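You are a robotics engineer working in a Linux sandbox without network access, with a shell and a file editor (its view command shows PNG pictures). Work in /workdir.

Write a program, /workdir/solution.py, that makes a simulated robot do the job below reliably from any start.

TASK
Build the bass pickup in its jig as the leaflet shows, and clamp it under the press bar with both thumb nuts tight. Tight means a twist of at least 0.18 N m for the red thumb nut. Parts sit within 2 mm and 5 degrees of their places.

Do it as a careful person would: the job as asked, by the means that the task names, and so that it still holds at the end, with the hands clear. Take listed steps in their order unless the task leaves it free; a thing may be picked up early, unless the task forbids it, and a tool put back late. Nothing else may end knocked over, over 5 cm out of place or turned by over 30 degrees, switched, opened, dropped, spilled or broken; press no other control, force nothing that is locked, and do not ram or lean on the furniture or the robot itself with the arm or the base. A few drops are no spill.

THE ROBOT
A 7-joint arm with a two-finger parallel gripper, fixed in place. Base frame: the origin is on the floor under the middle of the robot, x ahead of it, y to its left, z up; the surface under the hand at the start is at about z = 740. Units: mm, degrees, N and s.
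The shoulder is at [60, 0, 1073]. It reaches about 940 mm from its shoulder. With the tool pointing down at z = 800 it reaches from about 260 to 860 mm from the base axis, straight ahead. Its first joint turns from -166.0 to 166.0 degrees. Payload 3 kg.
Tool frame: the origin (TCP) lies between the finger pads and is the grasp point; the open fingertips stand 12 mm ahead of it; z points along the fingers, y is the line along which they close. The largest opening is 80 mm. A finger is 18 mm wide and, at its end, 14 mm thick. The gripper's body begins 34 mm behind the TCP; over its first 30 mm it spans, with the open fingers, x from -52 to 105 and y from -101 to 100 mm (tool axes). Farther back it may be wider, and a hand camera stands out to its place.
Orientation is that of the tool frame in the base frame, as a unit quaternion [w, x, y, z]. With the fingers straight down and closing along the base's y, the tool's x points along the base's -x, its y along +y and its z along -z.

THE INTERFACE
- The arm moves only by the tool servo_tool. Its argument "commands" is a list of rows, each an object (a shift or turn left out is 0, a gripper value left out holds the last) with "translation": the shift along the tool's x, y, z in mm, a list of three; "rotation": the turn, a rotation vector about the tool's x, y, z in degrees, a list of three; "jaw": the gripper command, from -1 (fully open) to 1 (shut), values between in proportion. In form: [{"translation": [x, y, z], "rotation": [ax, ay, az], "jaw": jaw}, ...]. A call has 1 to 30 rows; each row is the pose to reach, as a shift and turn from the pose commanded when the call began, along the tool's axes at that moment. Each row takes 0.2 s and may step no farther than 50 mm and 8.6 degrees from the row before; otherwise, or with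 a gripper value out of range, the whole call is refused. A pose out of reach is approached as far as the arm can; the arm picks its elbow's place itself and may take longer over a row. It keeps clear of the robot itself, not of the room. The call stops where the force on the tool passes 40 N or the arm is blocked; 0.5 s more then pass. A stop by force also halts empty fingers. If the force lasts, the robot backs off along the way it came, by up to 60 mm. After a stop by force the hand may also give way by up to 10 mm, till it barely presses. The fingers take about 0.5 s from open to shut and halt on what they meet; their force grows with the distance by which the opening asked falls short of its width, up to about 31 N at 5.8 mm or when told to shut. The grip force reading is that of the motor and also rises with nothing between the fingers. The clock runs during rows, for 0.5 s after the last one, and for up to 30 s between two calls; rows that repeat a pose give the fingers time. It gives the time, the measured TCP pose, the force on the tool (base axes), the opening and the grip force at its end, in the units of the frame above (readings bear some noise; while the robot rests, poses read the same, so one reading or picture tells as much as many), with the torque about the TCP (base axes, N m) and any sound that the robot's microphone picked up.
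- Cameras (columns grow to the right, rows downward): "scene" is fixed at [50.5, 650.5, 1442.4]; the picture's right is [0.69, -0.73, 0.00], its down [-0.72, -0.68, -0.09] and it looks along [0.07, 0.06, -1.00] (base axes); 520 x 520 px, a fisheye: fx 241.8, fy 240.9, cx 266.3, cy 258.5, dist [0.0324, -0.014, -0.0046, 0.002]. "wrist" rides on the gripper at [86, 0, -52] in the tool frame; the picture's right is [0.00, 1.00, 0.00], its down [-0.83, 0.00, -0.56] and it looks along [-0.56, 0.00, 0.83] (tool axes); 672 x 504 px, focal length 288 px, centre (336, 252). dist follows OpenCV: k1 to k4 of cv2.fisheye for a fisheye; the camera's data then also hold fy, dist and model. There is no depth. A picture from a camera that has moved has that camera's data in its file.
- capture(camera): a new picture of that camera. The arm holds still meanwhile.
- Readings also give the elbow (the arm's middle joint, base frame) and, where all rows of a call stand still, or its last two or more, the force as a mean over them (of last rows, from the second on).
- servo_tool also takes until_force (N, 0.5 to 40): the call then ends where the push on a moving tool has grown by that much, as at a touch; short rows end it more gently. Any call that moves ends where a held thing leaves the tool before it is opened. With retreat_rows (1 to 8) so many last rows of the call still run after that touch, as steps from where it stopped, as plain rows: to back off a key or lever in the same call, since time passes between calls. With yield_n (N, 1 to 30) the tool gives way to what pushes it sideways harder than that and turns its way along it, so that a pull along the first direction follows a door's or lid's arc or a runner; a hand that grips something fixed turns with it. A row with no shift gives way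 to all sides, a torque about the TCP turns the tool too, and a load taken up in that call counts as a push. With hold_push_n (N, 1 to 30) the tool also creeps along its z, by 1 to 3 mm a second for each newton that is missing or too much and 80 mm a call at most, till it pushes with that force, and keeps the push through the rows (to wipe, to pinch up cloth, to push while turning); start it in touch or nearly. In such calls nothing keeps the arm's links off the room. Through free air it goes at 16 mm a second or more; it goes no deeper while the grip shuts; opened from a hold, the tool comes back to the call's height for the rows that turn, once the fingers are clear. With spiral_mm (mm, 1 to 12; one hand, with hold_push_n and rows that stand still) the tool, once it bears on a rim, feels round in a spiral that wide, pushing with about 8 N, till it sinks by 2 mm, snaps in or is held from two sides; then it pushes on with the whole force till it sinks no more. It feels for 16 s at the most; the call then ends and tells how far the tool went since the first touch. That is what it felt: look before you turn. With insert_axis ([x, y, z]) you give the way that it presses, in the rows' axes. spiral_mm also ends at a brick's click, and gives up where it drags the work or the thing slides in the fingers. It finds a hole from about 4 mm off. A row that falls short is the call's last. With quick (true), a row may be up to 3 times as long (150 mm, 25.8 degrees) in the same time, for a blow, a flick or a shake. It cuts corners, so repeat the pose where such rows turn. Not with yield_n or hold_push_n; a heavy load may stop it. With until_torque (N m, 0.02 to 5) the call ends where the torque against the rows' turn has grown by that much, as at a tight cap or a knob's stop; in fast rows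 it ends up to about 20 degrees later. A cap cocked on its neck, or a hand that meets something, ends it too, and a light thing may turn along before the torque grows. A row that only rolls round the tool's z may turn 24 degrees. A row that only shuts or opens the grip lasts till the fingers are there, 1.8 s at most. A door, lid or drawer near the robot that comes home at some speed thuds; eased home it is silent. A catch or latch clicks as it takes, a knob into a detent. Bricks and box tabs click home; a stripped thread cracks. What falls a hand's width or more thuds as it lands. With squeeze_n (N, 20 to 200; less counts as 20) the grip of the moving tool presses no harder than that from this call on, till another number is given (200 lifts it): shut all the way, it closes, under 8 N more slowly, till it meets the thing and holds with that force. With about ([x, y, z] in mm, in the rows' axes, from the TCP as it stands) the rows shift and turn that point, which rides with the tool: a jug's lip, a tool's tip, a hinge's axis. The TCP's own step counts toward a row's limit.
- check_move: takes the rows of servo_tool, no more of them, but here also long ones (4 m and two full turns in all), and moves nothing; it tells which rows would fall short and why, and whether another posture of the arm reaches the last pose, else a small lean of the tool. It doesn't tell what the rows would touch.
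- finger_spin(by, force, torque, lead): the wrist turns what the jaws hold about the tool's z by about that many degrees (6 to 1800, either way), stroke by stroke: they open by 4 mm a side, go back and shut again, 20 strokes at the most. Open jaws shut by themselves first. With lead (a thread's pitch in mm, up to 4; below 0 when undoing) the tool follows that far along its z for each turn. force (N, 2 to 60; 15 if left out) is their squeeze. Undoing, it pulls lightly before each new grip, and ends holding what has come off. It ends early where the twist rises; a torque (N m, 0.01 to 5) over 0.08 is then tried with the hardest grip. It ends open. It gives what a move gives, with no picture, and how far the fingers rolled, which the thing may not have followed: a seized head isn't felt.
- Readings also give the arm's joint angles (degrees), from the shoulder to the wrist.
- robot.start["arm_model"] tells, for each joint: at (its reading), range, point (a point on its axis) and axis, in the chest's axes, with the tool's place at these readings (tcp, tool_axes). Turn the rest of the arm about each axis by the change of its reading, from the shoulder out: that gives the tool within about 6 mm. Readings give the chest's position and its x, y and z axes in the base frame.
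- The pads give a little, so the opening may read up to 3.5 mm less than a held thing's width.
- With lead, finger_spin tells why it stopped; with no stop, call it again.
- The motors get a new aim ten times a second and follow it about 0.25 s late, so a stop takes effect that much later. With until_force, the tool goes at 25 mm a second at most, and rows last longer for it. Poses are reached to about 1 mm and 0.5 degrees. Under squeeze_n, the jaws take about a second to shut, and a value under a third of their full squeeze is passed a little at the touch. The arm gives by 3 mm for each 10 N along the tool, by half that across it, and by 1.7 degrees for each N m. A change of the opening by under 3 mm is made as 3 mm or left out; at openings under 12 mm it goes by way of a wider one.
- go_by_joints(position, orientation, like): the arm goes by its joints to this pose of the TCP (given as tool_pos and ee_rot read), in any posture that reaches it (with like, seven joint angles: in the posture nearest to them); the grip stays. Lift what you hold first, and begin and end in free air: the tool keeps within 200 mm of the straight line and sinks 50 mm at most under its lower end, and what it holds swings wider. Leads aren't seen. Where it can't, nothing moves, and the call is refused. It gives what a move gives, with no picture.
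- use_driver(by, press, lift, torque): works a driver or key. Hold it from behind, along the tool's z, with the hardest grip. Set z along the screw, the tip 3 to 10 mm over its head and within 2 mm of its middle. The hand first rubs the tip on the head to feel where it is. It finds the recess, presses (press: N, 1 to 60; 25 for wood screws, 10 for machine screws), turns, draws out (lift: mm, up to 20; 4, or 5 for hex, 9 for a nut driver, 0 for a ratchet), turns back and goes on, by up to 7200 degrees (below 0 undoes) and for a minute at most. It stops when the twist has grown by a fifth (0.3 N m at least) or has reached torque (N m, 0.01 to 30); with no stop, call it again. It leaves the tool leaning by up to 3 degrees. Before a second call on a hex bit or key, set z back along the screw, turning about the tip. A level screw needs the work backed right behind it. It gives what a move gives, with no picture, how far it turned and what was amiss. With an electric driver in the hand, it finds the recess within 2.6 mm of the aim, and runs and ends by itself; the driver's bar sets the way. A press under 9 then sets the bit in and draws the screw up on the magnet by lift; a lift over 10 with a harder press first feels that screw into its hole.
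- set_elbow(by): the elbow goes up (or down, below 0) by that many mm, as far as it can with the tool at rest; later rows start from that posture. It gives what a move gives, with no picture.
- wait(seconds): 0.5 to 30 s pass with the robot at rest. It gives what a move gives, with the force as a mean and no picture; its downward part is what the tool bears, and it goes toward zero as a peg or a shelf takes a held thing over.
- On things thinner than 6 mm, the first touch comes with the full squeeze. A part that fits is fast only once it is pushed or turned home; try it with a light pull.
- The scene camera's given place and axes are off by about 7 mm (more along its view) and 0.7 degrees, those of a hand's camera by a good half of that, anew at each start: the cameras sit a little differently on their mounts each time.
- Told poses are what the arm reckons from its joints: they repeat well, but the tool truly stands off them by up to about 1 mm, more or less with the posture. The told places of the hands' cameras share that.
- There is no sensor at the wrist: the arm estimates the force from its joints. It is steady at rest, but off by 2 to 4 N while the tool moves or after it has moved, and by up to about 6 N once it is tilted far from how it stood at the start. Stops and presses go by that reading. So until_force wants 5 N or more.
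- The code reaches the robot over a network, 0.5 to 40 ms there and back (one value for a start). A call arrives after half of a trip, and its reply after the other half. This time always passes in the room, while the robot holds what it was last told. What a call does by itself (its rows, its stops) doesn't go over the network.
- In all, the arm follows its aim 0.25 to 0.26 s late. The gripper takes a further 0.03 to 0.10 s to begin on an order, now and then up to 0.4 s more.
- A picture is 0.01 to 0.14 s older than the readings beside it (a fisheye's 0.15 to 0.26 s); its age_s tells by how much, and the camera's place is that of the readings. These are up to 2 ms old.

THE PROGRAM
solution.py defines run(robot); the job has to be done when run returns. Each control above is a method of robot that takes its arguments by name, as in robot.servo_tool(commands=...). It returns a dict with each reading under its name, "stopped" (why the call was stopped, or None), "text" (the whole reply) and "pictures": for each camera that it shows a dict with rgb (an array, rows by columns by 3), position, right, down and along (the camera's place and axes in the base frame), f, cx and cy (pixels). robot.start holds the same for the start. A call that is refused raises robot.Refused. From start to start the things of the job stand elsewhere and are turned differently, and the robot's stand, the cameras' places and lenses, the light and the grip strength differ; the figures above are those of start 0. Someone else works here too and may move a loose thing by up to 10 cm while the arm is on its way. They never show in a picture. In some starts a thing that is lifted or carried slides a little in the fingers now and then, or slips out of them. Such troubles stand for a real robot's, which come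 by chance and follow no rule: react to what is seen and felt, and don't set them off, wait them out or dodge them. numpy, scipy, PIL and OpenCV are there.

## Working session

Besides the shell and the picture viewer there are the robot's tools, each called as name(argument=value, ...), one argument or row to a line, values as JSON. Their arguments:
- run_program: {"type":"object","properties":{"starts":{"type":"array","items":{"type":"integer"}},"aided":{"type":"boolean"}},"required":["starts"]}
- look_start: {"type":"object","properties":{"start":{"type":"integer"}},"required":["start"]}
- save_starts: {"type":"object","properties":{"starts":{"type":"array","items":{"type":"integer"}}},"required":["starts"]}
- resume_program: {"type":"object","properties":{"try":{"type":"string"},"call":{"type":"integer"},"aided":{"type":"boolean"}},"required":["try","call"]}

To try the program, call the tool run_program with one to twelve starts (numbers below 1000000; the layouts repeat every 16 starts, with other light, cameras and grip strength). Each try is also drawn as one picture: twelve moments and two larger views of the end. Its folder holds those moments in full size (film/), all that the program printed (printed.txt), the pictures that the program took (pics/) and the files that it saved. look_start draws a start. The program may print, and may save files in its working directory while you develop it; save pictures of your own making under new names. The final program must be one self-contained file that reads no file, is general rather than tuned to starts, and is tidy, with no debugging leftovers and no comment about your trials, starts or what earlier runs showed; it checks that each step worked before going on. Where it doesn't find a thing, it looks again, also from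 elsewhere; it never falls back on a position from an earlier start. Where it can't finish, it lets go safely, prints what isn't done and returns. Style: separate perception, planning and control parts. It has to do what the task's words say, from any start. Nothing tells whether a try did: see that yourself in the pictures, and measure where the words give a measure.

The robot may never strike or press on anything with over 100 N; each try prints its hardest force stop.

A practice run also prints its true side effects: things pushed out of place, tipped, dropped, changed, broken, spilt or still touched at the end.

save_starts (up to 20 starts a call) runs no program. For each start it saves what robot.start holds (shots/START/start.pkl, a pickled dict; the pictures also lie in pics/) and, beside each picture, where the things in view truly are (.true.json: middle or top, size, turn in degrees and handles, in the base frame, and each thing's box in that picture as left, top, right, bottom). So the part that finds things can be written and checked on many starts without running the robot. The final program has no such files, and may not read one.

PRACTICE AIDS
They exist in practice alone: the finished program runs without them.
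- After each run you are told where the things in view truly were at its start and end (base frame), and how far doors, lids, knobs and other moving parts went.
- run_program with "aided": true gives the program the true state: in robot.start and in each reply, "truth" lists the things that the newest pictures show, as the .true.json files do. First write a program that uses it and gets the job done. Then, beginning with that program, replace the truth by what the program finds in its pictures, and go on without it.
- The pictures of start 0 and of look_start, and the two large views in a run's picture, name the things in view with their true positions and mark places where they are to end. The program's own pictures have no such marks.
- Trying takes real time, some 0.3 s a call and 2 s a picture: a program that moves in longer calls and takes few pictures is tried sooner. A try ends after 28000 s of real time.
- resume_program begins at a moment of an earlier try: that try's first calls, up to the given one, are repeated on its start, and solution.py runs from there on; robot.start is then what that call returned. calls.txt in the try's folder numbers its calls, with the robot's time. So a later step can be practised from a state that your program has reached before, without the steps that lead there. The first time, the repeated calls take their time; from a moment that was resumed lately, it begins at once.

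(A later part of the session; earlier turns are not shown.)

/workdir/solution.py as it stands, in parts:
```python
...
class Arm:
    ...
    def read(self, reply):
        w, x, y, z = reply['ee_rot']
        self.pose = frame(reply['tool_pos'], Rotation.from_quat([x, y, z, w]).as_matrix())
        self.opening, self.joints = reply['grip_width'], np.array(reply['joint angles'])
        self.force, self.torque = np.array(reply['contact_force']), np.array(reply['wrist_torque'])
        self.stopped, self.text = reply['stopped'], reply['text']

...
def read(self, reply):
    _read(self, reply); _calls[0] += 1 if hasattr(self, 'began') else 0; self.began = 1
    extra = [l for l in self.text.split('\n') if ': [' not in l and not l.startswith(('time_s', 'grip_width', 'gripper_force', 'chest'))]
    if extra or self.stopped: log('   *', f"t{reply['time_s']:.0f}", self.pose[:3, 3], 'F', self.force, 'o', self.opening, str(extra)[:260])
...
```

```bash
cd /workdir && python3 dev/build.py && awk 'length>120{print FILENAME": "FNR": "length}' solution.py; python3 -m pyflakes solution.py 2>&1 | head; cat src/25_things.py
```

```text
python3.13: No module named pyflakes
@dataclass
class Appearance:
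    """One way in which a kind of thing shows from afar."""
    shape: Shape
    tint: tuple                   # ranges of its top's brightness, redness and yellowness, as log ratios to the bench
    outline: Shape = None         # what stands for it in the search, where that is not its own shape
    within: np.ndarray = field(default_factory=shift)   # its pose in the frame of that outline
    least_score: float = 0.25
    contrast: tuple = BRIGHTER


APPEARANCES = [Appearance(HOLDER, ((0.4, 1.2), (0.05, 0.3), (0.15, 0.45))),
               Appearance(COVER, ((0.5, 1.6), (-0.12, 0.12), (-0.1, 0.25))),
               Appearance(BAR, ((-0.3, 0.7), (0.15, 0.6), (0.05, 0.4))),
               Appearance(PLATE, ((0.1, 1.6), (-0.15, 0.3), (0.1, 0.9))),
               Appearance(REST, ((0.3, 1.0), (0.05, 0.3), (0.15, 0.45))),
               Appearance(NUT, ((-0.4, 0.8), (0.4, 1.5), (-0.1, 0.3))),
               Appearance(COIL, ((-0.8, 0.4), (-0.1, 0.12), (-0.1, 0.12))),
               Appearance(COIL_ON_EDGE, ((-0.6, 1.4), (0.2, 1.2), (0.1, 0.9)), least_score=0.55, contrast=REDDER),
               Appearance(MAGNET, ((-0.3, 1.6), (-0.1, 0.1), (-0.1, 0.12)), LYING_MAGNET, ON_ITS_SIDE, least_score=0.5),
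               Appearance(MAGNET, ((0.1, 1.6), (-0.1, 0.1), (-0.1, 0.12)), STANDING_MAGNET)]
# How each part shows on top of other things: its shape, the outline that stands for it, its pose in that outline, and
# the least merit of a true find.
STRAY_LOOKS = ([(shape, shape, shift(), 1.1) for shape in (PLATE, COIL, COIL_ON_EDGE, COVER, BAR, NUT)]
               + [(MAGNET, LYING_MAGNET, ON_ITS_SIDE, 1.28), (MAGNET, MAGNET_OUTLINE, ON_ITS_SIDE, 1.06),
                  (MAGNET, STANDING_MAGNET, shift(), 1.06)])
STOCK = {COIL.name: 2, MAGNET.name: 8, NUT.name: 2}       # of all else there is one
NUT_LIKENESS = 0.65               # the least agreement in colours that tells how a nut lies
BENCH_AREA = np.array([[-100.0, -620.0], [1020.0, 940.0]])


def has_tint(shape, tint, pose, views, solids):
    """Whether the top of a thing at this pose has that tint."""
    samples = [found for found in (colours(shape, pose, view, solids) for view in views) if found]
    if not samples:
        return False
    red, green, blue = np.median([np.log(np.median(top, 0) + 10) - np.log(np.median(ring, 0) + 10)
                                  for top, ring in samples], axis=0)
    seen = (red + green + blue) / 3, red - green, green - blue
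    return all(low < value < high for value, (low, high) in zip(seen, tint))


def resting_spread(shape, pose, spread):
    """How far a thing at rest may be off along its six axes, if it may be off by spread along the bench."""
    if tilt_of(pose) > 80:
        return 0.3, spread, spread, 3 * spread, 0, 0
    spin = 0 if shape.round else spread * max(1, 43 / shape.half[0])
    return (spread, spread, 1, 1.5, 1, spin) if tilt_of(pose) > 3 else (spread, spread, 0.3, 0, 0, spin)


def fit_resting(shape, guess, views, solids):
    """Fits a thing that lies flat on the bench or, where that fits much better, propped up on something."""
    flat = fit_pose(shape, guess, views, resting_spread(shape, guess, 1.5), solids)
    if shape.round or shape not in PARTS or flat.quality > 0.8:
        return flat
    fits = []
    for way in (heading(angle)[:2] for angle in range(0, 360, 45)):
        raised = guess @ shift(z=7) @ turn(*way * math.degrees(7 / (np.abs(way) @ shape.half[::-1])))
        fit = fit_pose(shape, raised, views, (2, 2, 2, 3, 2, 2), solids)
        heights = apply(fit.pose, corners(slab(*shape.half, 0, 0)))[:, 2] - guess[2, 3]
        if abs(heights.min()) < 2.5 and np.ptp(heights) > 8:
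            fits.append(fit)
    best = max(fits, key=lambda fit: fit.quality, default=flat)
    return best if best.quality > flat.quality + 0.15 else flat


def inside(pose, area):
    return np.all((pose[:2, 3] > area[0]) & (pose[:2, 3] < area[1]))


def has_room(thing, others):
    """Whether the core of the thing lies outside all the others."""
    core = [(thing.pose, slab(*thing.shape.half / 2, 0.5, thing.shape.height - 1))]
    return Room(core).clearance(Room(solids_of(others))) > 0


def find_things(appearance, views, area, foot_z, others, count):
    """Up to count things of this appearance in the area, the clearest first, none of them inside one of the others."""
    found, outline = [], appearance.outline or appearance.shape
    for score, guess in likely_poses(outline, views, area, foot_z, 3 * count + 20, appearance.contrast):
        if score < appearance.least_score or len(found) == count:
            break
        solids = solids_of(others + found)
        near = best_views(views, outline, guess, 3, solids)
        plain_to_see = score > appearance.least_score + 0.27          # glare can wash the tint out
        if (len(near) > 1 and radius_of(guess) > 300
                and (plain_to_see or has_tint(outline, appearance.tint, guess, near, solids))):
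            fit = fit_resting(outline, guess, near, solids)
            thing = Thing(appearance.shape, fit.pose @ appearance.within)
            if fit.quality > 0.35 and has_room(thing, others + found):
                found.append(thing)
    return found


@functools.lru_cache(32)
def hues(view):
    """For each pixel, how much redder and how much yellower it is than most of the picture."""
    tints = -np.diff(np.log(view.image + 10), axis=2)
    return tints - np.median(tints, axis=(0, 1))


@functools.lru_cache(32)
def paint(view):
    """For each pixel, 1 where it is as red as a nut's head, 2 where it is as yellow as its collar, and else 0.

    Glare turns the head pink and the collar white.
    """
    redness, yellowness = np.moveaxis(hues(view), 2, 0)
    red = redness > 0.22 + np.clip(2.5 * yellowness, 0, 0.33)
    return np.where((yellowness > 0.3) | (view.image[..., 1] > 225), 2, red).astype(np.uint8)


class NutPicture:
    """The red and yellow that a view shows on a patch round a point. The patch faces the camera."""
    REACH, PITCH = 30.0, 0.7

    def __init__(self, view, point, solids):
        steps = np.arange(0, 2 * self.REACH, self.PITCH)
        patch = frame(point, view.eye[:3, :3]) @ shift(-self.REACH, -self.REACH)
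        grid = apply(patch, np.stack(np.meshgrid(steps, steps, [0]), -1)[:, :, 0])
        self.seen = view.sample(view.project(grid), paint(view), cv2.INTER_NEAREST)
        self.shown = view.shows(grid, solids)
        self.to_patch = inverse(patch)
        self.eye = apply(self.to_patch, view.eye[:3, 3])

    def likeness(self, pose):
        """How well that agrees with a nut at this pose, from 0 to 1."""
        pose, drawn = self.to_patch @ pose, np.zeros_like(self.seen)
        collar_nearer = apply(inverse(pose), self.eye)[2] < 5
        for colour in (1, 2) if collar_nearer else (2, 1):
            rays = apply(pose, NUT_HULLS[colour - 1]) - self.eye
            cells = (self.eye - rays * self.eye[2] / rays[:, 2:])[:, :2] / self.PITCH
            cv2.fillConvexPoly(drawn, cv2.convexHull(np.rint(16 * cells).astype(np.int32)), colour, shift=4)
        counted = self.shown & ((drawn > 0) | (self.seen == 1))
        return (drawn == self.seen)[counted].sum() / (counted.sum() + 30)


def fit_nut(guess, views, solids):
    """Fits a nut by its colours, in whichever way it rests: as guessed, unless another way fits clearly better."""
    head, floor = apply(guess, NUT_HEAD), nut_floor(guess)
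    pictures = [NutPicture(view, head, solids) for view in views]

    def climb(tilt, yaw):
        @functools.cache
        def fit_at(x, y, turned):
            pose = level(head[0] + x, head[1] + y, floor, yaw + 4 * turned) @ resting
            return Fit(pose, np.mean([picture.likeness(pose) for picture in pictures]))

        resting, place, axes = tilted_nut(tilt), np.zeros(3), np.eye(3)[:3 if tilt % 180 else 2]
        for step in (4, 4, 4, 2, 2, 2, 1, 1, 1, 0.5, 0.5):
            place = max(place + step * np.vstack([np.zeros(3), axes, -axes]), key=lambda at: fit_at(*at).quality)
        return fit_at(*place)

    yaw = math.degrees(math.atan2(-guess[0, 1], guess[1, 1]))
    fits = [climb(tilt, yaw + more) for tilt in NUT_TILTS for more in range(0, 360, 60 if tilt % 180 else 360)]
    return max(fits, key=lambda fit: fit.quality + 0.15 / len(views) * (angle_between(fit.pose, guess) < 30))


def broad_solids(things):
    """The solids on which a small part can come to rest."""
    return [(pose, (low, high)) for pose, (low, high) in solids_of(things) if min(high[:2] - low[:2]) > 16]


def broad_tops(things, table_z):
    """The heights of their tops."""
    room = Room(broad_solids(things))
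    tops = 2 * room.middles[:, 2] - room.lowest
    return np.unique(np.round(tops[tops < table_z + 55]))


def red_spots(view, foot_z):
    """Where on this level a nut would have to stand to show as one of the view's red spots of about its size."""
    _, _, boxes, middles = cv2.connectedComponentsWithStats(np.uint8(paint(view) == 1))
    points = view.on_plane(middles[1:], foot_z + NUT_HEAD[2])
    sizes = boxes[1:, cv2.CC_STAT_AREA] * (np.linalg.norm(points - view.eye[:3, 3], axis=1) / view.focal) ** 2
    return [level(x, y, foot_z) for x, y, _ in points[(sizes > 100) & (sizes < 1500)]]


def find_tipped_nuts(views, area, table_z, others):
    """The nuts in the area that have tipped over, on the bench or on another thing, the clearest first."""
    solids, tried, fits = solids_of(others), [], []
    room = Room(solids)
    for foot_z, view in itertools.product([table_z, *broad_tops(others, table_z)], views):
        for guess in red_spots(view, foot_z):
            borne = foot_z == table_z or Room([(guess, slab(4, 4, -1.5, 0))]).clearance(room) < 0
            if (inside(guess, area) and borne and Room([(guess, slab(4, 4, 1.5, 12))]).clearance(room) > 0
                    and all(distance(guess, other) > 8 for other in tried)):
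                tried.append(guess)
                near = best_views(views, NUT, guess, 3)
                fits += [fit_nut(guess, near, solids)] if len(near) > 1 else []
    nuts = []
    for fit in sorted(fits, key=lambda fit: -fit.quality):
        if fit.quality > NUT_LIKENESS and all(distance(fit.pose, nut.pose) > 24 for nut in nuts):
            nuts.append(Thing(NUT, fit.pose))
    return [nut for nut in nuts if nut.tipped]


def rod_likeness(pose, view):
    """How clearly a view shows a steel rod lying at this pose: grey, shaded across its width and even along it."""
    grid = np.stack(np.meshgrid(np.linspace(-7, 7, 8), np.linspace(-3.5, 3.5, 8), [5]), -1)[:, :, 0]
    pixels = view.project(apply(pose, grid))
    tones = np.log(view.sample(pixels) + 10).mean(2)
    across, hue = tones.mean(1, keepdims=True), np.median(view.sample(pixels, hues(view)), axis=(0, 1))
    return across.std() - (tones - across).std() / 2 - np.linalg.norm(hue)


def stray_guesses(outline, views, area, table_z, others):
    """Where a part of this outline may lie on other things, as (score, pose) pairs, and how far off those may be.

    A magnet lies flat on one broad top, and only a coil's is dark enough to show it as a bright stroke. A nut may stand
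    at any height, and a longer part may also lean.
    """
    bearers = [thing for thing in others if outline is not LYING_MAGNET or thing.shape is COIL]
    if not bearers:
        return [], None
    if outline.name == MAGNET.name:
        heights, count, beneath = broad_tops(bearers, table_z), 100, slab(1, 1, -1.5, 0)
        spread = (1.2, 1.2, 0.5, 0, 0, 0) if outline.round else (1.2, 1.2, 1, 0, 5, 4)
    elif outline is NUT:
        heights, count, beneath = table_z + np.arange(4, 58, 6), 3, slab(10, 10, -10, 0)
        spread = (1.5, 1.5, 2.5, 5, 4, 2)
    else:
        return likely_slants(outline, views, area, table_z, solids_of(others))[:25], (1.5, 1.5, 2.5, 5, 4, 2)
    room = Room(solids_of(bearers) if outline is NUT else broad_solids(bearers))
    return [(score, guess) for foot_z in heights for score, guess in likely_poses(outline, views, area, foot_z, count)
            if Room([(guess, beneath)]).clearance(room) <= 0], spread


def find_stray(name, views, area, table_z, others):
    """The part of this name, if one has come to rest on other things rather than on the bench. Else None."""
    solids, best, best_margin = solids_of(others), None, 0.0
    room = Room(solids)
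    for shape, outline, within, least in (look for look in STRAY_LOOKS if look[0].name == name):
        if shape is MAGNET:
            crown = slab(*0.7 * outline.half, 0.4 * outline.height, outline.height)
        else:
            crown = slab(5, 5, outline.height - 0.5, outline.height)
        guesses, spread = stray_guesses(outline, views, area, table_z, others)
        for score, guess in guesses:
            near = best_views(views, outline, guess, 4, solids) if score > 0.22 else []
            if len(near) > 1 and Room([(guess, crown)]).clearance(room) > -3:
                fit = fit_pose(outline, guess, near, spread, solids)
                merit = score + fit.quality
                if within is ON_ITS_SIDE:
                    merit += np.mean([rod_likeness(fit.pose, view) for view in near])
                if (merit - least > best_margin and Room([(fit.pose, crown)]).clearance(room) > 0.5
                        and lowest_point(Thing(outline, fit.pose).solids()) > table_z - 5):
                    best, best_margin = Thing(shape, fit.pose @ within), merit - least
    return best


def least_quality(shape):
    """The quality of a fit from close by that tells a thing is there. Much of a magnet is as dark as the bench."""
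    return 0.18 if shape is MAGNET else 0.3


def fit_hold(held, view, sway):
    """How a part lies in the tool frame, or None if the view doesn't show it. It may have slid or swivelled."""
    shape, spin = held.shape, 0 if held.shape.round else 0.8
    near = fit_pose(shape, view.tool @ held.pose, [view], (0.8 * sway, 0.4, 0.3 * sway, 0.7 * sway, 1.2 * sway, spin))
    swivels = [shift(z=6) @ turn(y=angle) @ shift(z=-6) for angle in (0, 8, -8, 16, -16, 26, -26)]
    fits = [fit_pose(shape, view.tool @ swivel @ held.pose, [view], (2.5, 0.5, 2.5, 2, 3, spin))
            for swivel in swivels if near.quality < 0.65]
    best = max([near] + fits, key=lambda fit: fit.quality + 0.15 * (fit is near))
    return inverse(view.tool) @ best.pose if best.quality > least_quality(shape) else None


class Bench:
    """What is known of the things on the bench."""

    def __init__(self, jig, leaflet):
        self.jig = Thing(JIG, facing_like(jig, turn(z=bearing_of(jig) + 45)))
        self.table_z = jig[2, 3] - JIG_HEIGHT
        self.fixed, self.built, self.loose = [self.jig, leaflet], [], []

    def things(self, without=None):
        return [thing for thing in self.fixed + self.built + self.loose if thing is not without]

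    def lying_about(self, shape):
        return [thing for thing in self.loose if thing.shape.name == shape.name]

    def missing(self, shape):
        return STOCK.get(shape.name, 1) - sum(thing.shape.name == shape.name for thing in self.things())

    def outline(self):
        """A polygon that is sure to lie on the bench, since things stand at all its corners."""
        feet = [apply(thing.pose, corners(thing.shape.boxes[0]))[:, :2] for thing in [self.jig] + self.loose]
        return cv2.convexHull(np.vstack(feet).astype(np.float32))

    def refit(self, thing, views, spread=2.0):
        """Sharpens a thing's pose from these views. Tells whether it may be there: it shows, or would be hidden."""
        shape, solids = thing.shape, solids_of(self.things(thing))
        near = best_views(views, shape, thing.pose, 3, solids)
        if shape is NUT and near:
            fit = fit_nut(thing.pose, near, solids)
            if fit.quality > NUT_LIKENESS and abs(tilt_of(fit.pose) - tilt_of(thing.pose)) > 60:
                return False
            if thing.tipped:
                moved = math.dist(apply(fit.pose, NUT_HEAD), apply(thing.pose, NUT_HEAD))
                return fit.quality > NUT_LIKENESS / 3 and moved < shape.half[0]
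        fit = fit_pose(shape, thing.pose, near, resting_spread(shape, thing.pose, spread), solids)
        if fit.quality > least_quality(shape):
            thing.pose = fit.pose
        return fit.quality > least_quality(shape) or not near

    def update(self, views, area):
        """Finds the loose things in the area anew, as far as the views show it. A holder may be hidden, but stays."""
        shown = [thing for thing in self.loose
                 if inside(thing.pose, area) and best_views(views, thing.shape, thing.pose, 1)]
        others = [thing for thing in self.things() if thing.shape is not NUT or thing not in shown]
        self.loose = [thing for thing in self.loose if thing not in shown]
        if self.missing(NUT):
            self.loose += find_tipped_nuts(views, area, self.table_z, others)[:self.missing(NUT)]
        for appearance in APPEARANCES:
            count = self.missing(appearance.shape)
            if count:
                self.loose += find_things(appearance, views, area, self.table_z, self.things(), count)
        for thing in shown:
            if self.missing(thing.shape) and (thing.shape not in PARTS
                                              or has_room(thing, self.things()) and self.refit(thing, views, 1.0)):
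                self.loose.append(thing)

    def add_strays(self, views, area):
        """Looks in the area for missing parts that lie on top of other things."""
        for shape in (PLATE, COIL, MAGNET, COVER, BAR, NUT):
            if self.missing(shape):
                self.loose += filter(None, [find_stray(shape.name, views, area, self.table_z, self.things())])

    def on_top_of_something(self, thing):
        return lowest_point(thing.solids()) > self.table_z + 3
```

```bash
cd /workdir && cat src/10_fit.py src/20_find.py src/30_reach.py
```

```text
# ======================================================================================================================
# Perception
# ======================================================================================================================

CAMERA_MOUNT = frame((86.0, 0.0, -52.5), np.array([[0, 1, 0], [-0.8272, 0, -0.5619], [-0.5619, 0, 0.8272]]).T)
MOUNT_SPREAD = np.array([4, 4, 7, 0.6, 0.6, 0.6])
PROFILE_STEP = 0.5                # pixels between the samples across an edge


class Camera:
    """The wrist camera's place on the tool. All views share it, so a better estimate serves older views too."""

    def __init__(self):
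        self.mount = CAMERA_MOUNT.copy()


class View:
    """A wrist picture with the state of the hand that took it."""

    def __init__(self, picture, tool, opening, camera):
        self.image = np.asarray(picture['rgb'], np.float32)
        self.focal = picture['f']
        self.centre = np.array([picture['cx'], picture['cy']]) - 0.5
        self.tool, self.opening, self.camera = tool, opening, camera

    @property
    def eye(self):
        return self.tool @ self.camera.mount

    def project(self, points):
        local = apply(inverse(self.eye), points)
        return local[..., :2] / np.maximum(local[..., 2:], 1e-3) * self.focal + self.centre

    def on_plane(self, pixels, z):
        """Where the rays through these pixels reach the height z."""
        pixels = np.asarray(pixels, float)
        rays = np.concatenate([(pixels - self.centre) / self.focal, np.ones_like(pixels[..., :1])], -1)
        rays = rays @ self.eye[:3, :3].T
        return self.eye[:3, 3] + rays * (z - self.eye[2, 3]) / np.minimum(rays[..., 2:], -1e-3)

    def sample(self, pixels, image=None, smooth=cv2.INTER_LINEAR):
        grid = np.asarray(pixels, np.float32)
        image = self.image if image is None else image
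        if grid.ndim == 2:
            return self.sample(grid[None], image, smooth)[0]
        return cv2.remap(image, grid[..., 0], grid[..., 1], smooth, borderMode=cv2.BORDER_REPLICATE)

    def shows(self, points, solids=(), margin=0.6):
        """Which points lie inside the picture, hidden neither by the hand nor by the given solids."""
        pixels = self.project(points)
        seen = np.all((pixels > 4) & (pixels < np.array(self.image.shape[1::-1]) - 5), axis=-1)
        hand = [(self.tool, part) for part in finger_boxes(self.opening) + HAND_BOXES[:1]]
        for pose, (low, high) in hand + list(solids):
            to_box = inverse(pose)
            start = apply(to_box, self.eye[:3, 3])
            rays = apply(to_box, points) - start + 1e-9
            a, b = (low - margin - start) / rays, (high + margin - start) / rays
            enter, leave = np.minimum(a, b).max(-1), np.maximum(a, b).min(-1)
            seen &= (enter > leave) | (enter > 1) | (leave < 0)
        return seen


def visible_edges(shape, eye, focal):
    """Edge points of a shape seen from eye (in the shape's frame): places, directions, outward sides, contrasts."""
    found = []

    def add(xy, z, along, outward, contrast):
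        count = len(xy)
        found.append(np.c_[xy, np.broadcast_to(z, count), np.broadcast_to(along, (count, 3)),
                           np.broadcast_to(outward, (count, 2)), np.zeros(count), np.tile(contrast, (count, 1))])

    for wall in shape.walls:
        if len(wall.xy):
            along = np.c_[-wall.outward[:, 1], wall.outward[:, 0], np.zeros(len(wall.xy))]
            ahead = ((eye[:2] - wall.xy) * wall.outward).sum(1)
            facing = ahead > 0
            wide = ahead * (wall.z1 - wall.z0) * focal / (eye @ eye) > 2.5
            for z, face_seen in ((wall.z1, eye[2] > wall.z1), (wall.z0, eye[2] < wall.z0))[wall.capped:]:
                if wall.z0 == wall.z1:
                    add(wall.xy, z, along, wall.outward, wall.contrast)
                    break
                outline = facing != face_seen
                add(wall.xy[outline], z, along[outline], wall.outward[outline], wall.contrast)
                if face_seen and wall.crease:
                    add(wall.xy[wide], z, along[wide], wall.outward[wide], UNKNOWN)
        if wall.circle:
            middle, radius = np.array(wall.circle[:2]), wall.circle[2]
            away = np.linalg.norm(eye[:2] - middle)
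            count = min(10, int((wall.z1 - wall.z0) * away * focal / (eye @ eye) / 2))
            if away > radius and count:
                heights = wall.z0 + (wall.z1 - wall.z0) * (np.arange(count) + 0.5) / count
                bearing = math.degrees(math.atan2(*(eye[:2] - middle)[::-1]))
                for side in SIDES:
                    outward = heading(bearing + side * math.degrees(math.acos(radius / away)))[:2]
                    add(np.tile(middle + radius * outward, (count, 1)), heights, (0, 0, 1), outward, wall.contrast)
    return np.hsplit(np.vstack(found), 4)


class Edges:
    """The edge points of a thing in one view, and how strong an edge the picture has near each of them."""

    def __init__(self, view, shape, pose, solids):
        self.view = view
        points, along, outward, contrast = visible_edges(shape, apply(inverse(pose), view.eye[:3, 3]), view.focal)
        seen = view.shows(apply(pose, points), solids)
        self.share = seen.mean()
        self.points, self.contrast = points[seen], contrast[seen]
        self.pixels = self.at(pose)
        self.along = unit(self.at(pose, 0.1 * along[seen]) - self.pixels)
        across = self.along[:, ::-1] * [1, -1]
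        facing_out = ((self.at(pose, 0.1 * outward[seen]) - self.pixels) * across).sum(1) > 0
        self.across = np.where(facing_out[:, None], across, -across)
        self.slope = np.stack([self.offsets(nudged(pose, 0.01 * axis)) / 0.01 for axis in np.eye(6)], 1)
        self.scale = view.focal / distance(view.eye, pose)

    def at(self, pose, beside=0.0):
        return self.view.project(apply(pose, self.points + beside))

    def offsets(self, pose):
        """How far each point moves across its edge, in pixels, when the thing is at that pose."""
        return ((self.at(pose) - self.pixels) * self.across).sum(1)

    def strengths(self, reach):
        """The edge strength for each point at offsets from -reach to reach samples."""
        steps = np.arange(-reach - 4, reach + 5) * PROFILE_STEP
        line = self.pixels[:, None] + steps[:, None] * self.across[:, None]
        profile = sum(self.view.sample(line + side * self.along[:, None], smooth=cv2.INTER_CUBIC)
                      for side in (-1, 0, 1))
        fall = -ndimage.gaussian_filter1d(profile / 3, 1.3, axis=1, order=1)[:, 4:-4] / PROFILE_STEP
        signed = np.maximum((fall * self.contrast[:, None]).sum(2), 0)
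        return np.where(self.contrast.any(1)[:, None], signed, np.linalg.norm(fall, axis=2) / math.sqrt(3))


def saturated(strength):
    """Edge strength mapped to 0..1, so that a faint clear edge counts nearly as much as a glaring one."""
    return strength ** 2 / (strength ** 2 + 4.0 ** 2)


def nearest_peaks(strength, expected, width):
    """For each profile, the offset (pixels) and strength of its most likely edge near the expected offset."""
    offsets = (np.arange(strength.shape[1]) - strength.shape[1] // 2) * PROFILE_STEP
    left, middle, right = strength[:, :-2], strength[:, 1:-1], strength[:, 2:]
    peaks = np.where((middle >= left) & (middle > right), middle, 0)
    best = np.argmax(np.sqrt(peaks) * np.exp(-0.5 * ((offsets[1:-1] - expected[:, None]) / width) ** 2), axis=1)
    rows = np.arange(len(best))
    a, b, c = left[rows, best], middle[rows, best], right[rows, best]
    fraction = np.clip(0.5 * (a - c) / np.minimum(a - 2 * b + c, -1e-6), -0.5, 0.5)
    return offsets[best + 1] + fraction * PROFILE_STEP, peaks[rows, best]


def search_step(edges, spread):
    """The step, within about three spreads, that lays the most points on edges: an annealed random search."""
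    slope = np.vstack([e.slope for e in edges]) * spread / PROFILE_STEP
    typical = np.linalg.norm(slope, axis=1)
    reach = int(min(3 * typical.max(), 160)) + 6
    strength = saturated(np.vstack([e.strengths(reach) for e in edges]))
    strength -= 0.5 * ndimage.uniform_filter1d(strength, 15, axis=1)
    rows = np.arange(len(slope))
    random = np.random.default_rng(0)
    best = np.zeros((1, 6))
    for size in (1.2, 0.4, 0.15, 0.06):
        tries = np.vstack([best, best[random.integers(len(best), size=1500)] + size * random.normal(size=(1500, 6))])
        blurred = ndimage.gaussian_filter1d(strength, 0.5 + 0.12 * size * np.median(typical), axis=1)
        columns = np.clip(np.rint(tries @ slope.T).astype(int) + reach, 0, 2 * reach)
        score = blurred[rows, columns].mean(1) - 0.002 * (tries ** 2).sum(1)
        best = tries[np.argsort(-score)[:30]]
    return best[0] * spread


@dataclass
class Fit:
    pose: np.ndarray
    quality: float = 0.0          # the share of the visible edge points that lie on an edge of the picture
    share: float = 0.0            # the share of the edge points that are visible
    matches: list = field(default_factory=list)


def fit_pose(shape, guess, views, spread, solids=(), search=True):
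    """Fits a shape to the edges in the views. spread tells how far the guess may be off along its six axes."""
    spread = np.maximum(np.array(spread, float), 1e-3)
    pose, fit = guess, Fit(guess)
    for width in ((None,) if search else ()) + (1.6, 1.1):
        edges = [e for e in (Edges(view, shape, pose, solids) for view in views) if len(e.points) >= 8]
        if not edges:
            return Fit(guess)
        if width is None:
            pose = nudged(pose, search_step(edges, spread))
            continue
        slope = np.vstack([e.slope for e in edges])
        strength = np.vstack([e.strengths(9) for e in edges])
        rough = np.concatenate([np.full(len(e.points), shape.roughness * e.scale) for e in edges])
        drift, step = step_between(guess, pose), np.zeros(6)
        for _ in range(4):
            offset, peak = nearest_peaks(strength, slope @ step, width + rough[:, None])
            tolerance = 0.4 * width + rough
            weight = saturated(peak) / (1 + ((offset - slope @ step) / tolerance) ** 2) ** 2 / (0.8 + rough) ** 2
            step = np.linalg.solve(slope.T * weight @ slope + np.diag(spread ** -2),
                                   slope.T @ (weight * offset) - drift / spread ** 2)
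        pose = nudged(pose, step)
        agree = saturated(peak) * (np.abs(offset - slope @ step) < 0.7 + 1.5 * rough)
        cuts = np.cumsum([len(e.points) for e in edges])[:-1]
        fit = Fit(pose, float(agree.mean()), max(e.share for e in edges),
                  list(zip(edges, np.split(offset, cuts), np.split(weight, cuts))))
    return fit


MAP_PITCH = 2                     # mm between the cells of an edge map
CELL_PITCH = 3.0                  # and of an edge volume
SLANT_LAYERS = 26                 # the height of that volume, in cells
CLEAR_ROWS = 325                  # the fingers hide nothing above this row of a picture
SIGHT = 480.0                     # farther from the camera, small things are too coarse to tell


def edge_map(views, area, z, contrast):
    """The edges at height z within area (two corners), from all views together.

    Each cell holds the direction of the change toward contrast, and the doubled direction of any change. Edges at
    other heights fall on different cells in different views, and so fade.
    """
    low, high = np.floor(area[0]), np.floor(area[1])
    size = (high - low).astype(int) // MAP_PITCH * MAP_PITCH
    total = np.zeros((size[1], size[0], 5), np.float32)
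    for view in views:
        first = np.clip(view.eye[:2, 3] - SIGHT - low, 0, size).astype(int)
        last = np.clip(view.eye[:2, 3] + SIGHT - low, 0, size).astype(int)
        if np.any(last - first < 8):
            continue
        x, y = np.meshgrid(*(np.arange(a, b, dtype=np.float32) for a, b in zip(first, last)))
        to_eye = (inverse(view.eye) @ shift(*low, z)).astype(np.float32)
        right, down, depth = (row[0] * x + row[1] * y + row[3] for row in to_eye[:3])
        away = np.sqrt(right ** 2 + down ** 2 + depth ** 2)
        u, v = (a / np.maximum(depth, 1) * view.focal + float(c) for a, c in zip((right, down), view.centre))
        weight = (u > 3) & (u < view.image.shape[1] - 4) & (v > 3) & (v < CLEAR_ROWS) & (away < SIGHT)
        weight = weight * np.minimum(250 / away, 1.3) ** 4
        top = np.log(cv2.GaussianBlur(view.sample(np.dstack([u, v])), (0, 0), 0.8) + 25)
        gx, gy = cv2.Sobel(top, -1, 1, 0, scale=1 / 8), cv2.Sobel(top, -1, 0, 1, scale=1 / 8)
        sx, sy = gx @ np.float32(contrast), gy @ np.float32(contrast)
        xx, yy, xy = (product @ np.ones(3, np.float32) for product in (gx * gx, gy * gy, gx * gy))
        signed, doubled = weight / np.sqrt(sx * sx + sy * sy + 0.06 ** 2), weight / (xx + yy + 0.05 ** 2)
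        layers = [sx * signed, sy * signed, (xx - yy) * doubled, 2 * xy * doubled, weight]
        total[first[1]:last[1], first[0]:last[0]] += np.dstack(layers)
    mean = total[..., :4] / (total[..., 4:] + 0.03)
    return cv2.resize(mean, tuple(size // MAP_PITCH), interpolation=cv2.INTER_AREA), low


def top_pattern(walls, yaw, half):
    """What the upper borders of the walls look like in an edge map."""
    pattern = np.zeros((2 * half + 1, 2 * half + 1, 4), np.float32)
    axes = turn(z=yaw)[:2, :2]
    for wall in walls:
        spots, (nx, ny) = wall.xy @ axes.T / MAP_PITCH + half, axes @ wall.outward.T
        zero = np.zeros_like(nx)
        signed, doubled = np.c_[-nx, -ny, zero, zero], np.c_[zero, zero, nx * nx - ny * ny, 2 * nx * ny]
        values = signed if any(wall.contrast) else doubled
        for corner in itertools.product((0, 1), repeat=2):
            cells = np.floor(spots).astype(int) + corner
            np.add.at(pattern, (cells[:, 1], cells[:, 0]), values * np.prod(1 - np.abs(spots - cells), axis=1)[:, None])
    return pattern / sum(len(wall.xy) for wall in walls)


def likely_poses(shape, views, area, foot_z, count, contrast=BRIGHTER, yaws=(0, 180)):
    """The level poses in the area at which the shape's top matches the views best."""
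    walls = [wall for wall in shape.walls if len(wall.xy) and not wall.capped]
    radius = max(np.linalg.norm(wall.xy, axis=1).max() for wall in walls)
    half = int(radius / MAP_PITCH) + 2
    top_z = foot_z + np.average([wall.z1 for wall in walls], weights=[len(wall.xy) for wall in walls])
    edges, low = edge_map(views, area + np.array([[-1], [1]]) * half * MAP_PITCH, top_z, contrast)
    best, best_yaw = -1.0, 0.0
    for yaw in np.arange(*yaws, 360 if shape.round else math.degrees(4 / radius)):
        score = cv2.matchTemplate(edges, top_pattern(walls, yaw, half), cv2.TM_CCORR)
        best, best_yaw = np.maximum(best, score), np.where(score > best, yaw, best_yaw)
    rows, columns = np.nonzero((best == ndimage.maximum_filter(best, 7)) & (best > 0.08))
    order = np.argsort(-best[rows, columns])[:count]
    return [(float(best[r, c]), level(*(low + (np.array([c, r]) + half + 0.25) * MAP_PITCH), foot_z, best_yaw[r, c]))
            for r, c in zip(rows[order], columns[order])]


def edge_volume(views, cells):
    """The edges in space: for each cell the terms of a matrix E such that d E d tells how clear an edge along d is."""
    total = 0.0
    for view in views:
        tones = np.log(cv2.GaussianBlur(view.image, (0, 0), 0.8) + 25)
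        slope = cv2.Sobel(tones, -1, 1, 0, scale=1 / 8) + 1j * cv2.Sobel(tones, -1, 0, 1, scale=1 / 8)
        doubled = ndimage.gaussian_filter((slope ** 2).sum(2) / ((np.abs(slope) ** 2).sum(2) + 0.05 ** 2), 1.3)
        pixels, (right, down, ahead) = view.project(cells), view.eye[:3, :3].T
        seen = ndimage.map_coordinates(doubled, pixels.T[::-1], order=1) * view.shows(cells)
        flow = right + 1j * down - np.outer((pixels - view.centre) @ (1, 1j) / view.focal, ahead)
        total -= np.einsum('n,ni,nj->ijn', seen.conj(), flow, flow).real
    return np.float32(total / len(views)).reshape(9, -1)


def likely_slants(shape, views, area, table_z, solids):
    """The poses, level or aslant and outside the solids, at which the outline of a long part matches the views best."""
    size = (*np.int32((area[1] - area[0]) / CELL_PITCH), SLANT_LAYERS)
    cells = np.r_[area[0], table_z] + CELL_PITCH * np.indices(size).reshape(3, -1).T
    volume, strides = edge_volume(views, cells), (size[1] * size[2], size[2], 1)
    sides = [np.vstack([wall.xy[::2] for wall in shape.walls[k:4:2]]) for k in (0, 1)]
    taken = np.any([np.all(np.abs(apply(inverse(pose), cells) - (low + high) / 2) < (high - low + shape.height) / 2, 1)
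                    for pose, (low, high) in solids], axis=0)
    step, found = math.degrees(8 / shape.half[0]), []
    for yaw, pitch, roll in itertools.product(np.arange(0, 180, step), step * np.arange(-5, 6), range(-48, 49, 12)):
        axes, score = (turn(z=yaw) @ turn(y=pitch) @ turn(x=roll))[:3, :3], np.float32(taken) * -1000
        for along, spots in zip(axes.T, sides):
            clear = np.tile(np.float32(np.outer(along, along)).ravel() @ volume, 2)
            for first in np.int64(np.rint(spots @ axes.T[:2] / CELL_PITCH)) @ strides % len(cells):
                score += clear[first:first + len(cells)]
        top = frame(cells[score.argmax()], axes)
        found.append((score.max() / sum(map(len, sides)), top @ shift(z=-shape.walls[0].z1)))
    return sorted(found, key=lambda hit: -hit[0])


def best_views(views, shape, pose, count, solids=()):
    """The nearest views that show a good part of this thing's top."""
    spots = apply(pose, corners(slab(*0.7 * shape.half, shape.height, shape.height)))
    showing = [view for view in views if distance(view.eye, pose) < SIGHT and view.shows(spots, solids).mean() >= 0.5]
    return sorted(showing, key=lambda view: distance(view.eye, pose))[:count]


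def square(point, half):
    return np.array([point[:2] - half, point[:2] + half])


def fit_jig(view, near=None):
    """The jig as one view shows it, told by its blue fence, or None."""
    if near is None:
        area, good, shown = square(view.on_plane((view.centre[0], CLEAR_ROWS / 2), TABLE_Z), 280), 0.75, 0.6
    else:
        area, good, shown = square(near[:3, 3], 30), 0.5, 0.4
    for _, pose in likely_poses(JIG, [view], area, TABLE_Z + JIG_HEIGHT, 1, contrast=(-0.7, 0, 0.7)):
        fit = fit_pose(JIG, pose, [view], (2, 2, 6, 0.5, 0.5, 2), Thing(JIG, pose).solids()[2:])
        if fit.quality > good and fit.share > shown:
            return fit
    return None


def calibrate(camera, views, jig):
    """Finds the camera's true place on the tool from views of the jig from several sides. Gives the jig's pose."""
    fits = [fit_jig(view, jig) for view in views]
    jig = level(*jig[:2, 3], TABLE_Z + JIG_HEIGHT, yaw_of(jig))
    for _ in range(2):
        fits = sorted((fit for fit in fits if fit and fit.quality > 0.5), key=lambda fit: -fit.quality)
        fits = fits[:4] + [fit for fit in fits[4:] if fit.quality > 0.75]
        if len(fits) < 4:
            return None
        start, mount = jig, camera.mount

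        def misfit(steps):
            camera.mount = nudged(mount, steps[6:])
            pose = nudged(start, steps[:6])
            seen = []
            for fit in fits:
                edges, offset, weight = fit.matches[0]
                found = edges.pixels + offset[:, None] * edges.across
                moved = edges.at(facing_like(pose, fit.pose))
                seen.append(0.15 * np.sqrt(weight) * ((moved - found) * edges.across).sum(1))
            expected = np.r_[pose[2, :2] / 0.001, (pose[2, 3] - TABLE_Z - JIG_HEIGHT) / 0.8,
                             step_between(CAMERA_MOUNT, camera.mount) / MOUNT_SPREAD]
            return np.concatenate(seen + [expected])

        steps = np.zeros(12)
        for _ in range(4):
            now = misfit(steps)
            slope = np.stack([(misfit(steps + 0.01 * axis) - now) / 0.01 for axis in np.eye(12)], 1)
            steps -= np.linalg.lstsq(slope, now, rcond=None)[0]
        misfit(steps)
        jig = nudged(start, steps[:6])
        fits = [fit_pose(JIG, jig, [view], (1, 1, 1, 0.3, 0.3, 0.4), Thing(JIG, jig).solids()[2:]) for view in views]
    return level(*jig[:3, 3], yaw_of(jig))


def find_leaflet(views, jig, table_z):
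    """The leaflet that leans back behind the jig, told by its long white lower edge, or None."""
    facing = facing_like(jig, turn(z=bearing_of(jig) - 90))
    area, yaws = square(apply(facing, (0, 170, 0)), 190), yaw_of(facing) + np.array([-25, 25])
    for score, foot in likely_poses(LEAFLET_FOOT, views, area, table_z + 4, 1, yaws=yaws):
        if score > 0.2:
            pose, near = foot @ LEAFLET_SLOPE, best_views(views, LEAFLET_FOOT, foot, 6)
            pose = fit_pose(LEAFLET, pose, near, (1, 2, 2, 0.5, 0.3, 0.6)).pose
            along = np.arange(-420.0, 421.0, 4.0)
            margin, before = (apply(pose, [(x, y, 0) for x in along]) for y in (6, -12))
            white = 0.0
            for view in views:
                paper, bench = (view.sample(view.project(points)).mean(1) for points in (margin, before))
                white += (view.shows(margin) & view.shows(before)) * np.sign(paper - 1.4 * bench)
            middle = along[np.argmax(ndimage.uniform_filter1d(np.tanh(white / 2), 105, mode='constant'))]
            return Thing(LEAFLET, fit_pose(LEAFLET, pose @ shift(middle), near, (4, 1, 1, 0.5, 0.3, 0.4)).pose)
    return None


def colours(shape, pose, view, solids=()):
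    """Colours on a thing's top and on the table round it, or None where too little of them shows."""
    (half_x, half_y), rim = shape.half, shape.walls[0]
    grid = np.array(list(itertools.product(np.linspace(-0.8, 0.8, 15), np.linspace(-0.7, 0.7, 7)))) * [half_x, half_y]
    if shape.round:
        grid = grid[np.linalg.norm(grid, axis=1) < 0.75 * half_x]
    for wall in shape.walls[1:]:
        if wall.z0 == wall.z1 and any(wall.contrast):
            grid = grid[np.ptp(wall.xy[:, 0]) / 2 + 1.5 < np.linalg.norm(grid - wall.xy.mean(0), axis=1)]
    top = apply(pose, np.c_[grid, np.full(len(grid), rim.z1)])
    ring = np.array([heading(angle) for angle in range(0, 360, 8)])
    ring = apply(pose, ring / np.abs(ring).max(1, keepdims=True) * [half_x + 9, half_y + 9, 0])
    top, ring = top[view.shows(top, solids)], ring[view.shows(ring, list(solids) + Thing(shape, pose).solids(), 1.5)]
    if len(top) < 0.4 * len(grid) or len(ring) < 10:
        return None
    return view.sample(view.project(top)), view.sample(view.project(ring))


# ======================================================================================================================
# Planning
# ======================================================================================================================

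SHOULDER = np.array([60.0, 0.0, 1073.0])
UPPER_ARM, FOREARM, ELBOW_OFFSET = 316.0, 384.0, 82.5
WRIST_BEHIND, WRIST_ASIDE = 207.0, 88.0
POINT_DOWN = turn(y=180)
ROW_SHIFT, ROW_TURN = 40.0, 7.5   # the longest steps that a row is given


def pointing_down(position, yaw=0.0, lean=0.0):
    """A tool pose. The camera looks toward yaw; lean swings the fingers that way too."""
    return level(*position, yaw) @ turn(y=-lean) @ POINT_DOWN


def looking_at(point, yaw, lean, away):
    """The tool pose that has this point in the middle of the picture, that far from the camera."""
    tool = pointing_down((0, 0, 0), yaw, lean)
    return shift(*(point - apply(tool @ CAMERA_MOUNT, (0, 0, away)))) @ tool


def radius_of(pose):
    return math.dist(pose[:2, 3], SHOULDER[:2])


def bearing_of(pose):
    return math.degrees(math.atan2(pose[1, 3] - SHOULDER[1], pose[0, 3] - SHOULDER[0]))


def around_base(bearing, radius, z):
    return np.r_[SHOULDER[:2], z] + radius * heading(bearing)


def link_angle(link, other, span):
    """The angle, in radians, between a link's own axis and the line from the shoulder to the wrist."""
    return math.acos((link ** 2 + span ** 2 - other ** 2) / (2 * link * span)) + math.asin(ELBOW_OFFSET / link)


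def arm_joints(tool, slack=2.0):
    """The joint angles for a tool pose with the elbow straight up, or None where the arm doesn't get there at ease."""
    upper, fore = math.hypot(UPPER_ARM, ELBOW_OFFSET), math.hypot(FOREARM, ELBOW_OFFSET)
    along, forearm = tool[:3, 2], turn(z=bearing_of(tool)) @ turn(y=90)
    for _ in range(6):
        x, y, z = along @ forearm[:3, :3]
        twist = math.atan(x * y / (x * x + 0.02))
        bend = math.atan2(x * math.cos(twist) + y * math.sin(twist), z)
        hand = forearm @ turn(z=math.degrees(twist)) @ turn(y=math.degrees(bend))
        wrist = tool[:3, 3] - WRIST_BEHIND * along + WRIST_ASIDE * hand[:3, 0] - SHOULDER
        span = min(max(math.hypot(*wrist), 100), upper + fore - 1e-6)
        swing, slope = math.atan2(wrist[1], wrist[0]), math.atan2(math.hypot(*wrist[:2]), wrist[2])
        lift, dip = slope - link_angle(upper, fore, span), slope + link_angle(fore, upper, span)
        forearm = turn(z=math.degrees(swing)) @ turn(y=math.degrees(dip))
    joints = np.r_[np.degrees([swing, lift, 0, dip - lift, twist, bend]), wrap(yaw_of(inverse(hand) @ tool) + 45) - 45]
    at_ease = (span < upper + fore - slack and joints[1] < 96 and joints[3] < 171 and hand[:3, 2] @ along > 0.97
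               and -28 < joints[5] < 160 and -195 < joints[6] < 105)
    return joints if at_ease else None


def to_polar(tool):
    """A tool pose as the arm likes to move: bearing, radius, height, lean sideways, lean inward, spin."""
    local = turn(z=-bearing_of(tool)) @ tool @ POINT_DOWN
    lean = unit(np.cross([0, 0, 1], local[:3, 2])) * tilt_of(local)
    spin = yaw_of(turn(*-lean) @ local)
    return np.array([bearing_of(tool), radius_of(tool), tool[2, 3], lean[0], lean[1], wrap(spin - 45) + 45])


def from_polar(polar):
    return level(*around_base(*polar[:3]), polar[0]) @ turn(*polar[3:5]) @ turn(z=polar[5]) @ POINT_DOWN


def line(a, b, pace=ROW_SHIFT):
    """Poses on the straight way from a to b, at most pace apart."""
    step = step_between(a, b)
    count = max(1, math.ceil(np.linalg.norm(step[:3]) / pace), math.ceil(np.linalg.norm(step[3:]) / ROW_TURN))
    return [nudged(a, step * k / count) for k in range(1, count + 1)]


def sweep(a, b, pace=ROW_SHIFT):
    """Poses on the way round the base from a to b, both in polar form."""
    change = b - a
    length = np.linalg.norm([math.radians(change[0]) * max(a[1], b[1]), change[1], change[2]])
    angle = abs(change[0] + change[5]) + np.linalg.norm(change[3:5]) + abs(change[0]) * 0.3
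    count = math.ceil(max(length / pace, angle / ROW_TURN) - 1e-6)
    return [from_polar(a + change * k / count) for k in range(1, count + 1)]
```

```bash
cd /workdir && cp solution.py dev/final_d.py && rm -rf dev/src_d && cp -r src dev/src_d && python3 - <<'E'
import ast,re,collections
s=open('solution.py').read()
t=ast.parse(s)
names=collections.Counter(re.findall(r'[A-Za-z_][A-Za-z_0-9]*',s))
defs=[n.name for n in ast.walk(t) if isinstance(n,(ast.FunctionDef,ast.ClassDef))]
for n in t.body:
    if isinstance(n,ast.Assign):
        for tg in n.targets:
            defs+= [x.id for x in ast.walk(tg) if isinstance(x,ast.Name)]
print([d for d in defs if names[d]<2])
print(len(s.splitlines()), [l for l in s.splitlines() if 'print(' in l or 'open(' in l or 'truth' in l])
E
```

```text
['run']
2158 ["                print(f'A thumb nut is tight at about {twist:.2f} N m.')", "                print(f'Trying again: {setback}.')", "        print('The pickup is built and clamped.')", "        print(f'Stopped: {stuck}. Not done: {left}.')"]
```

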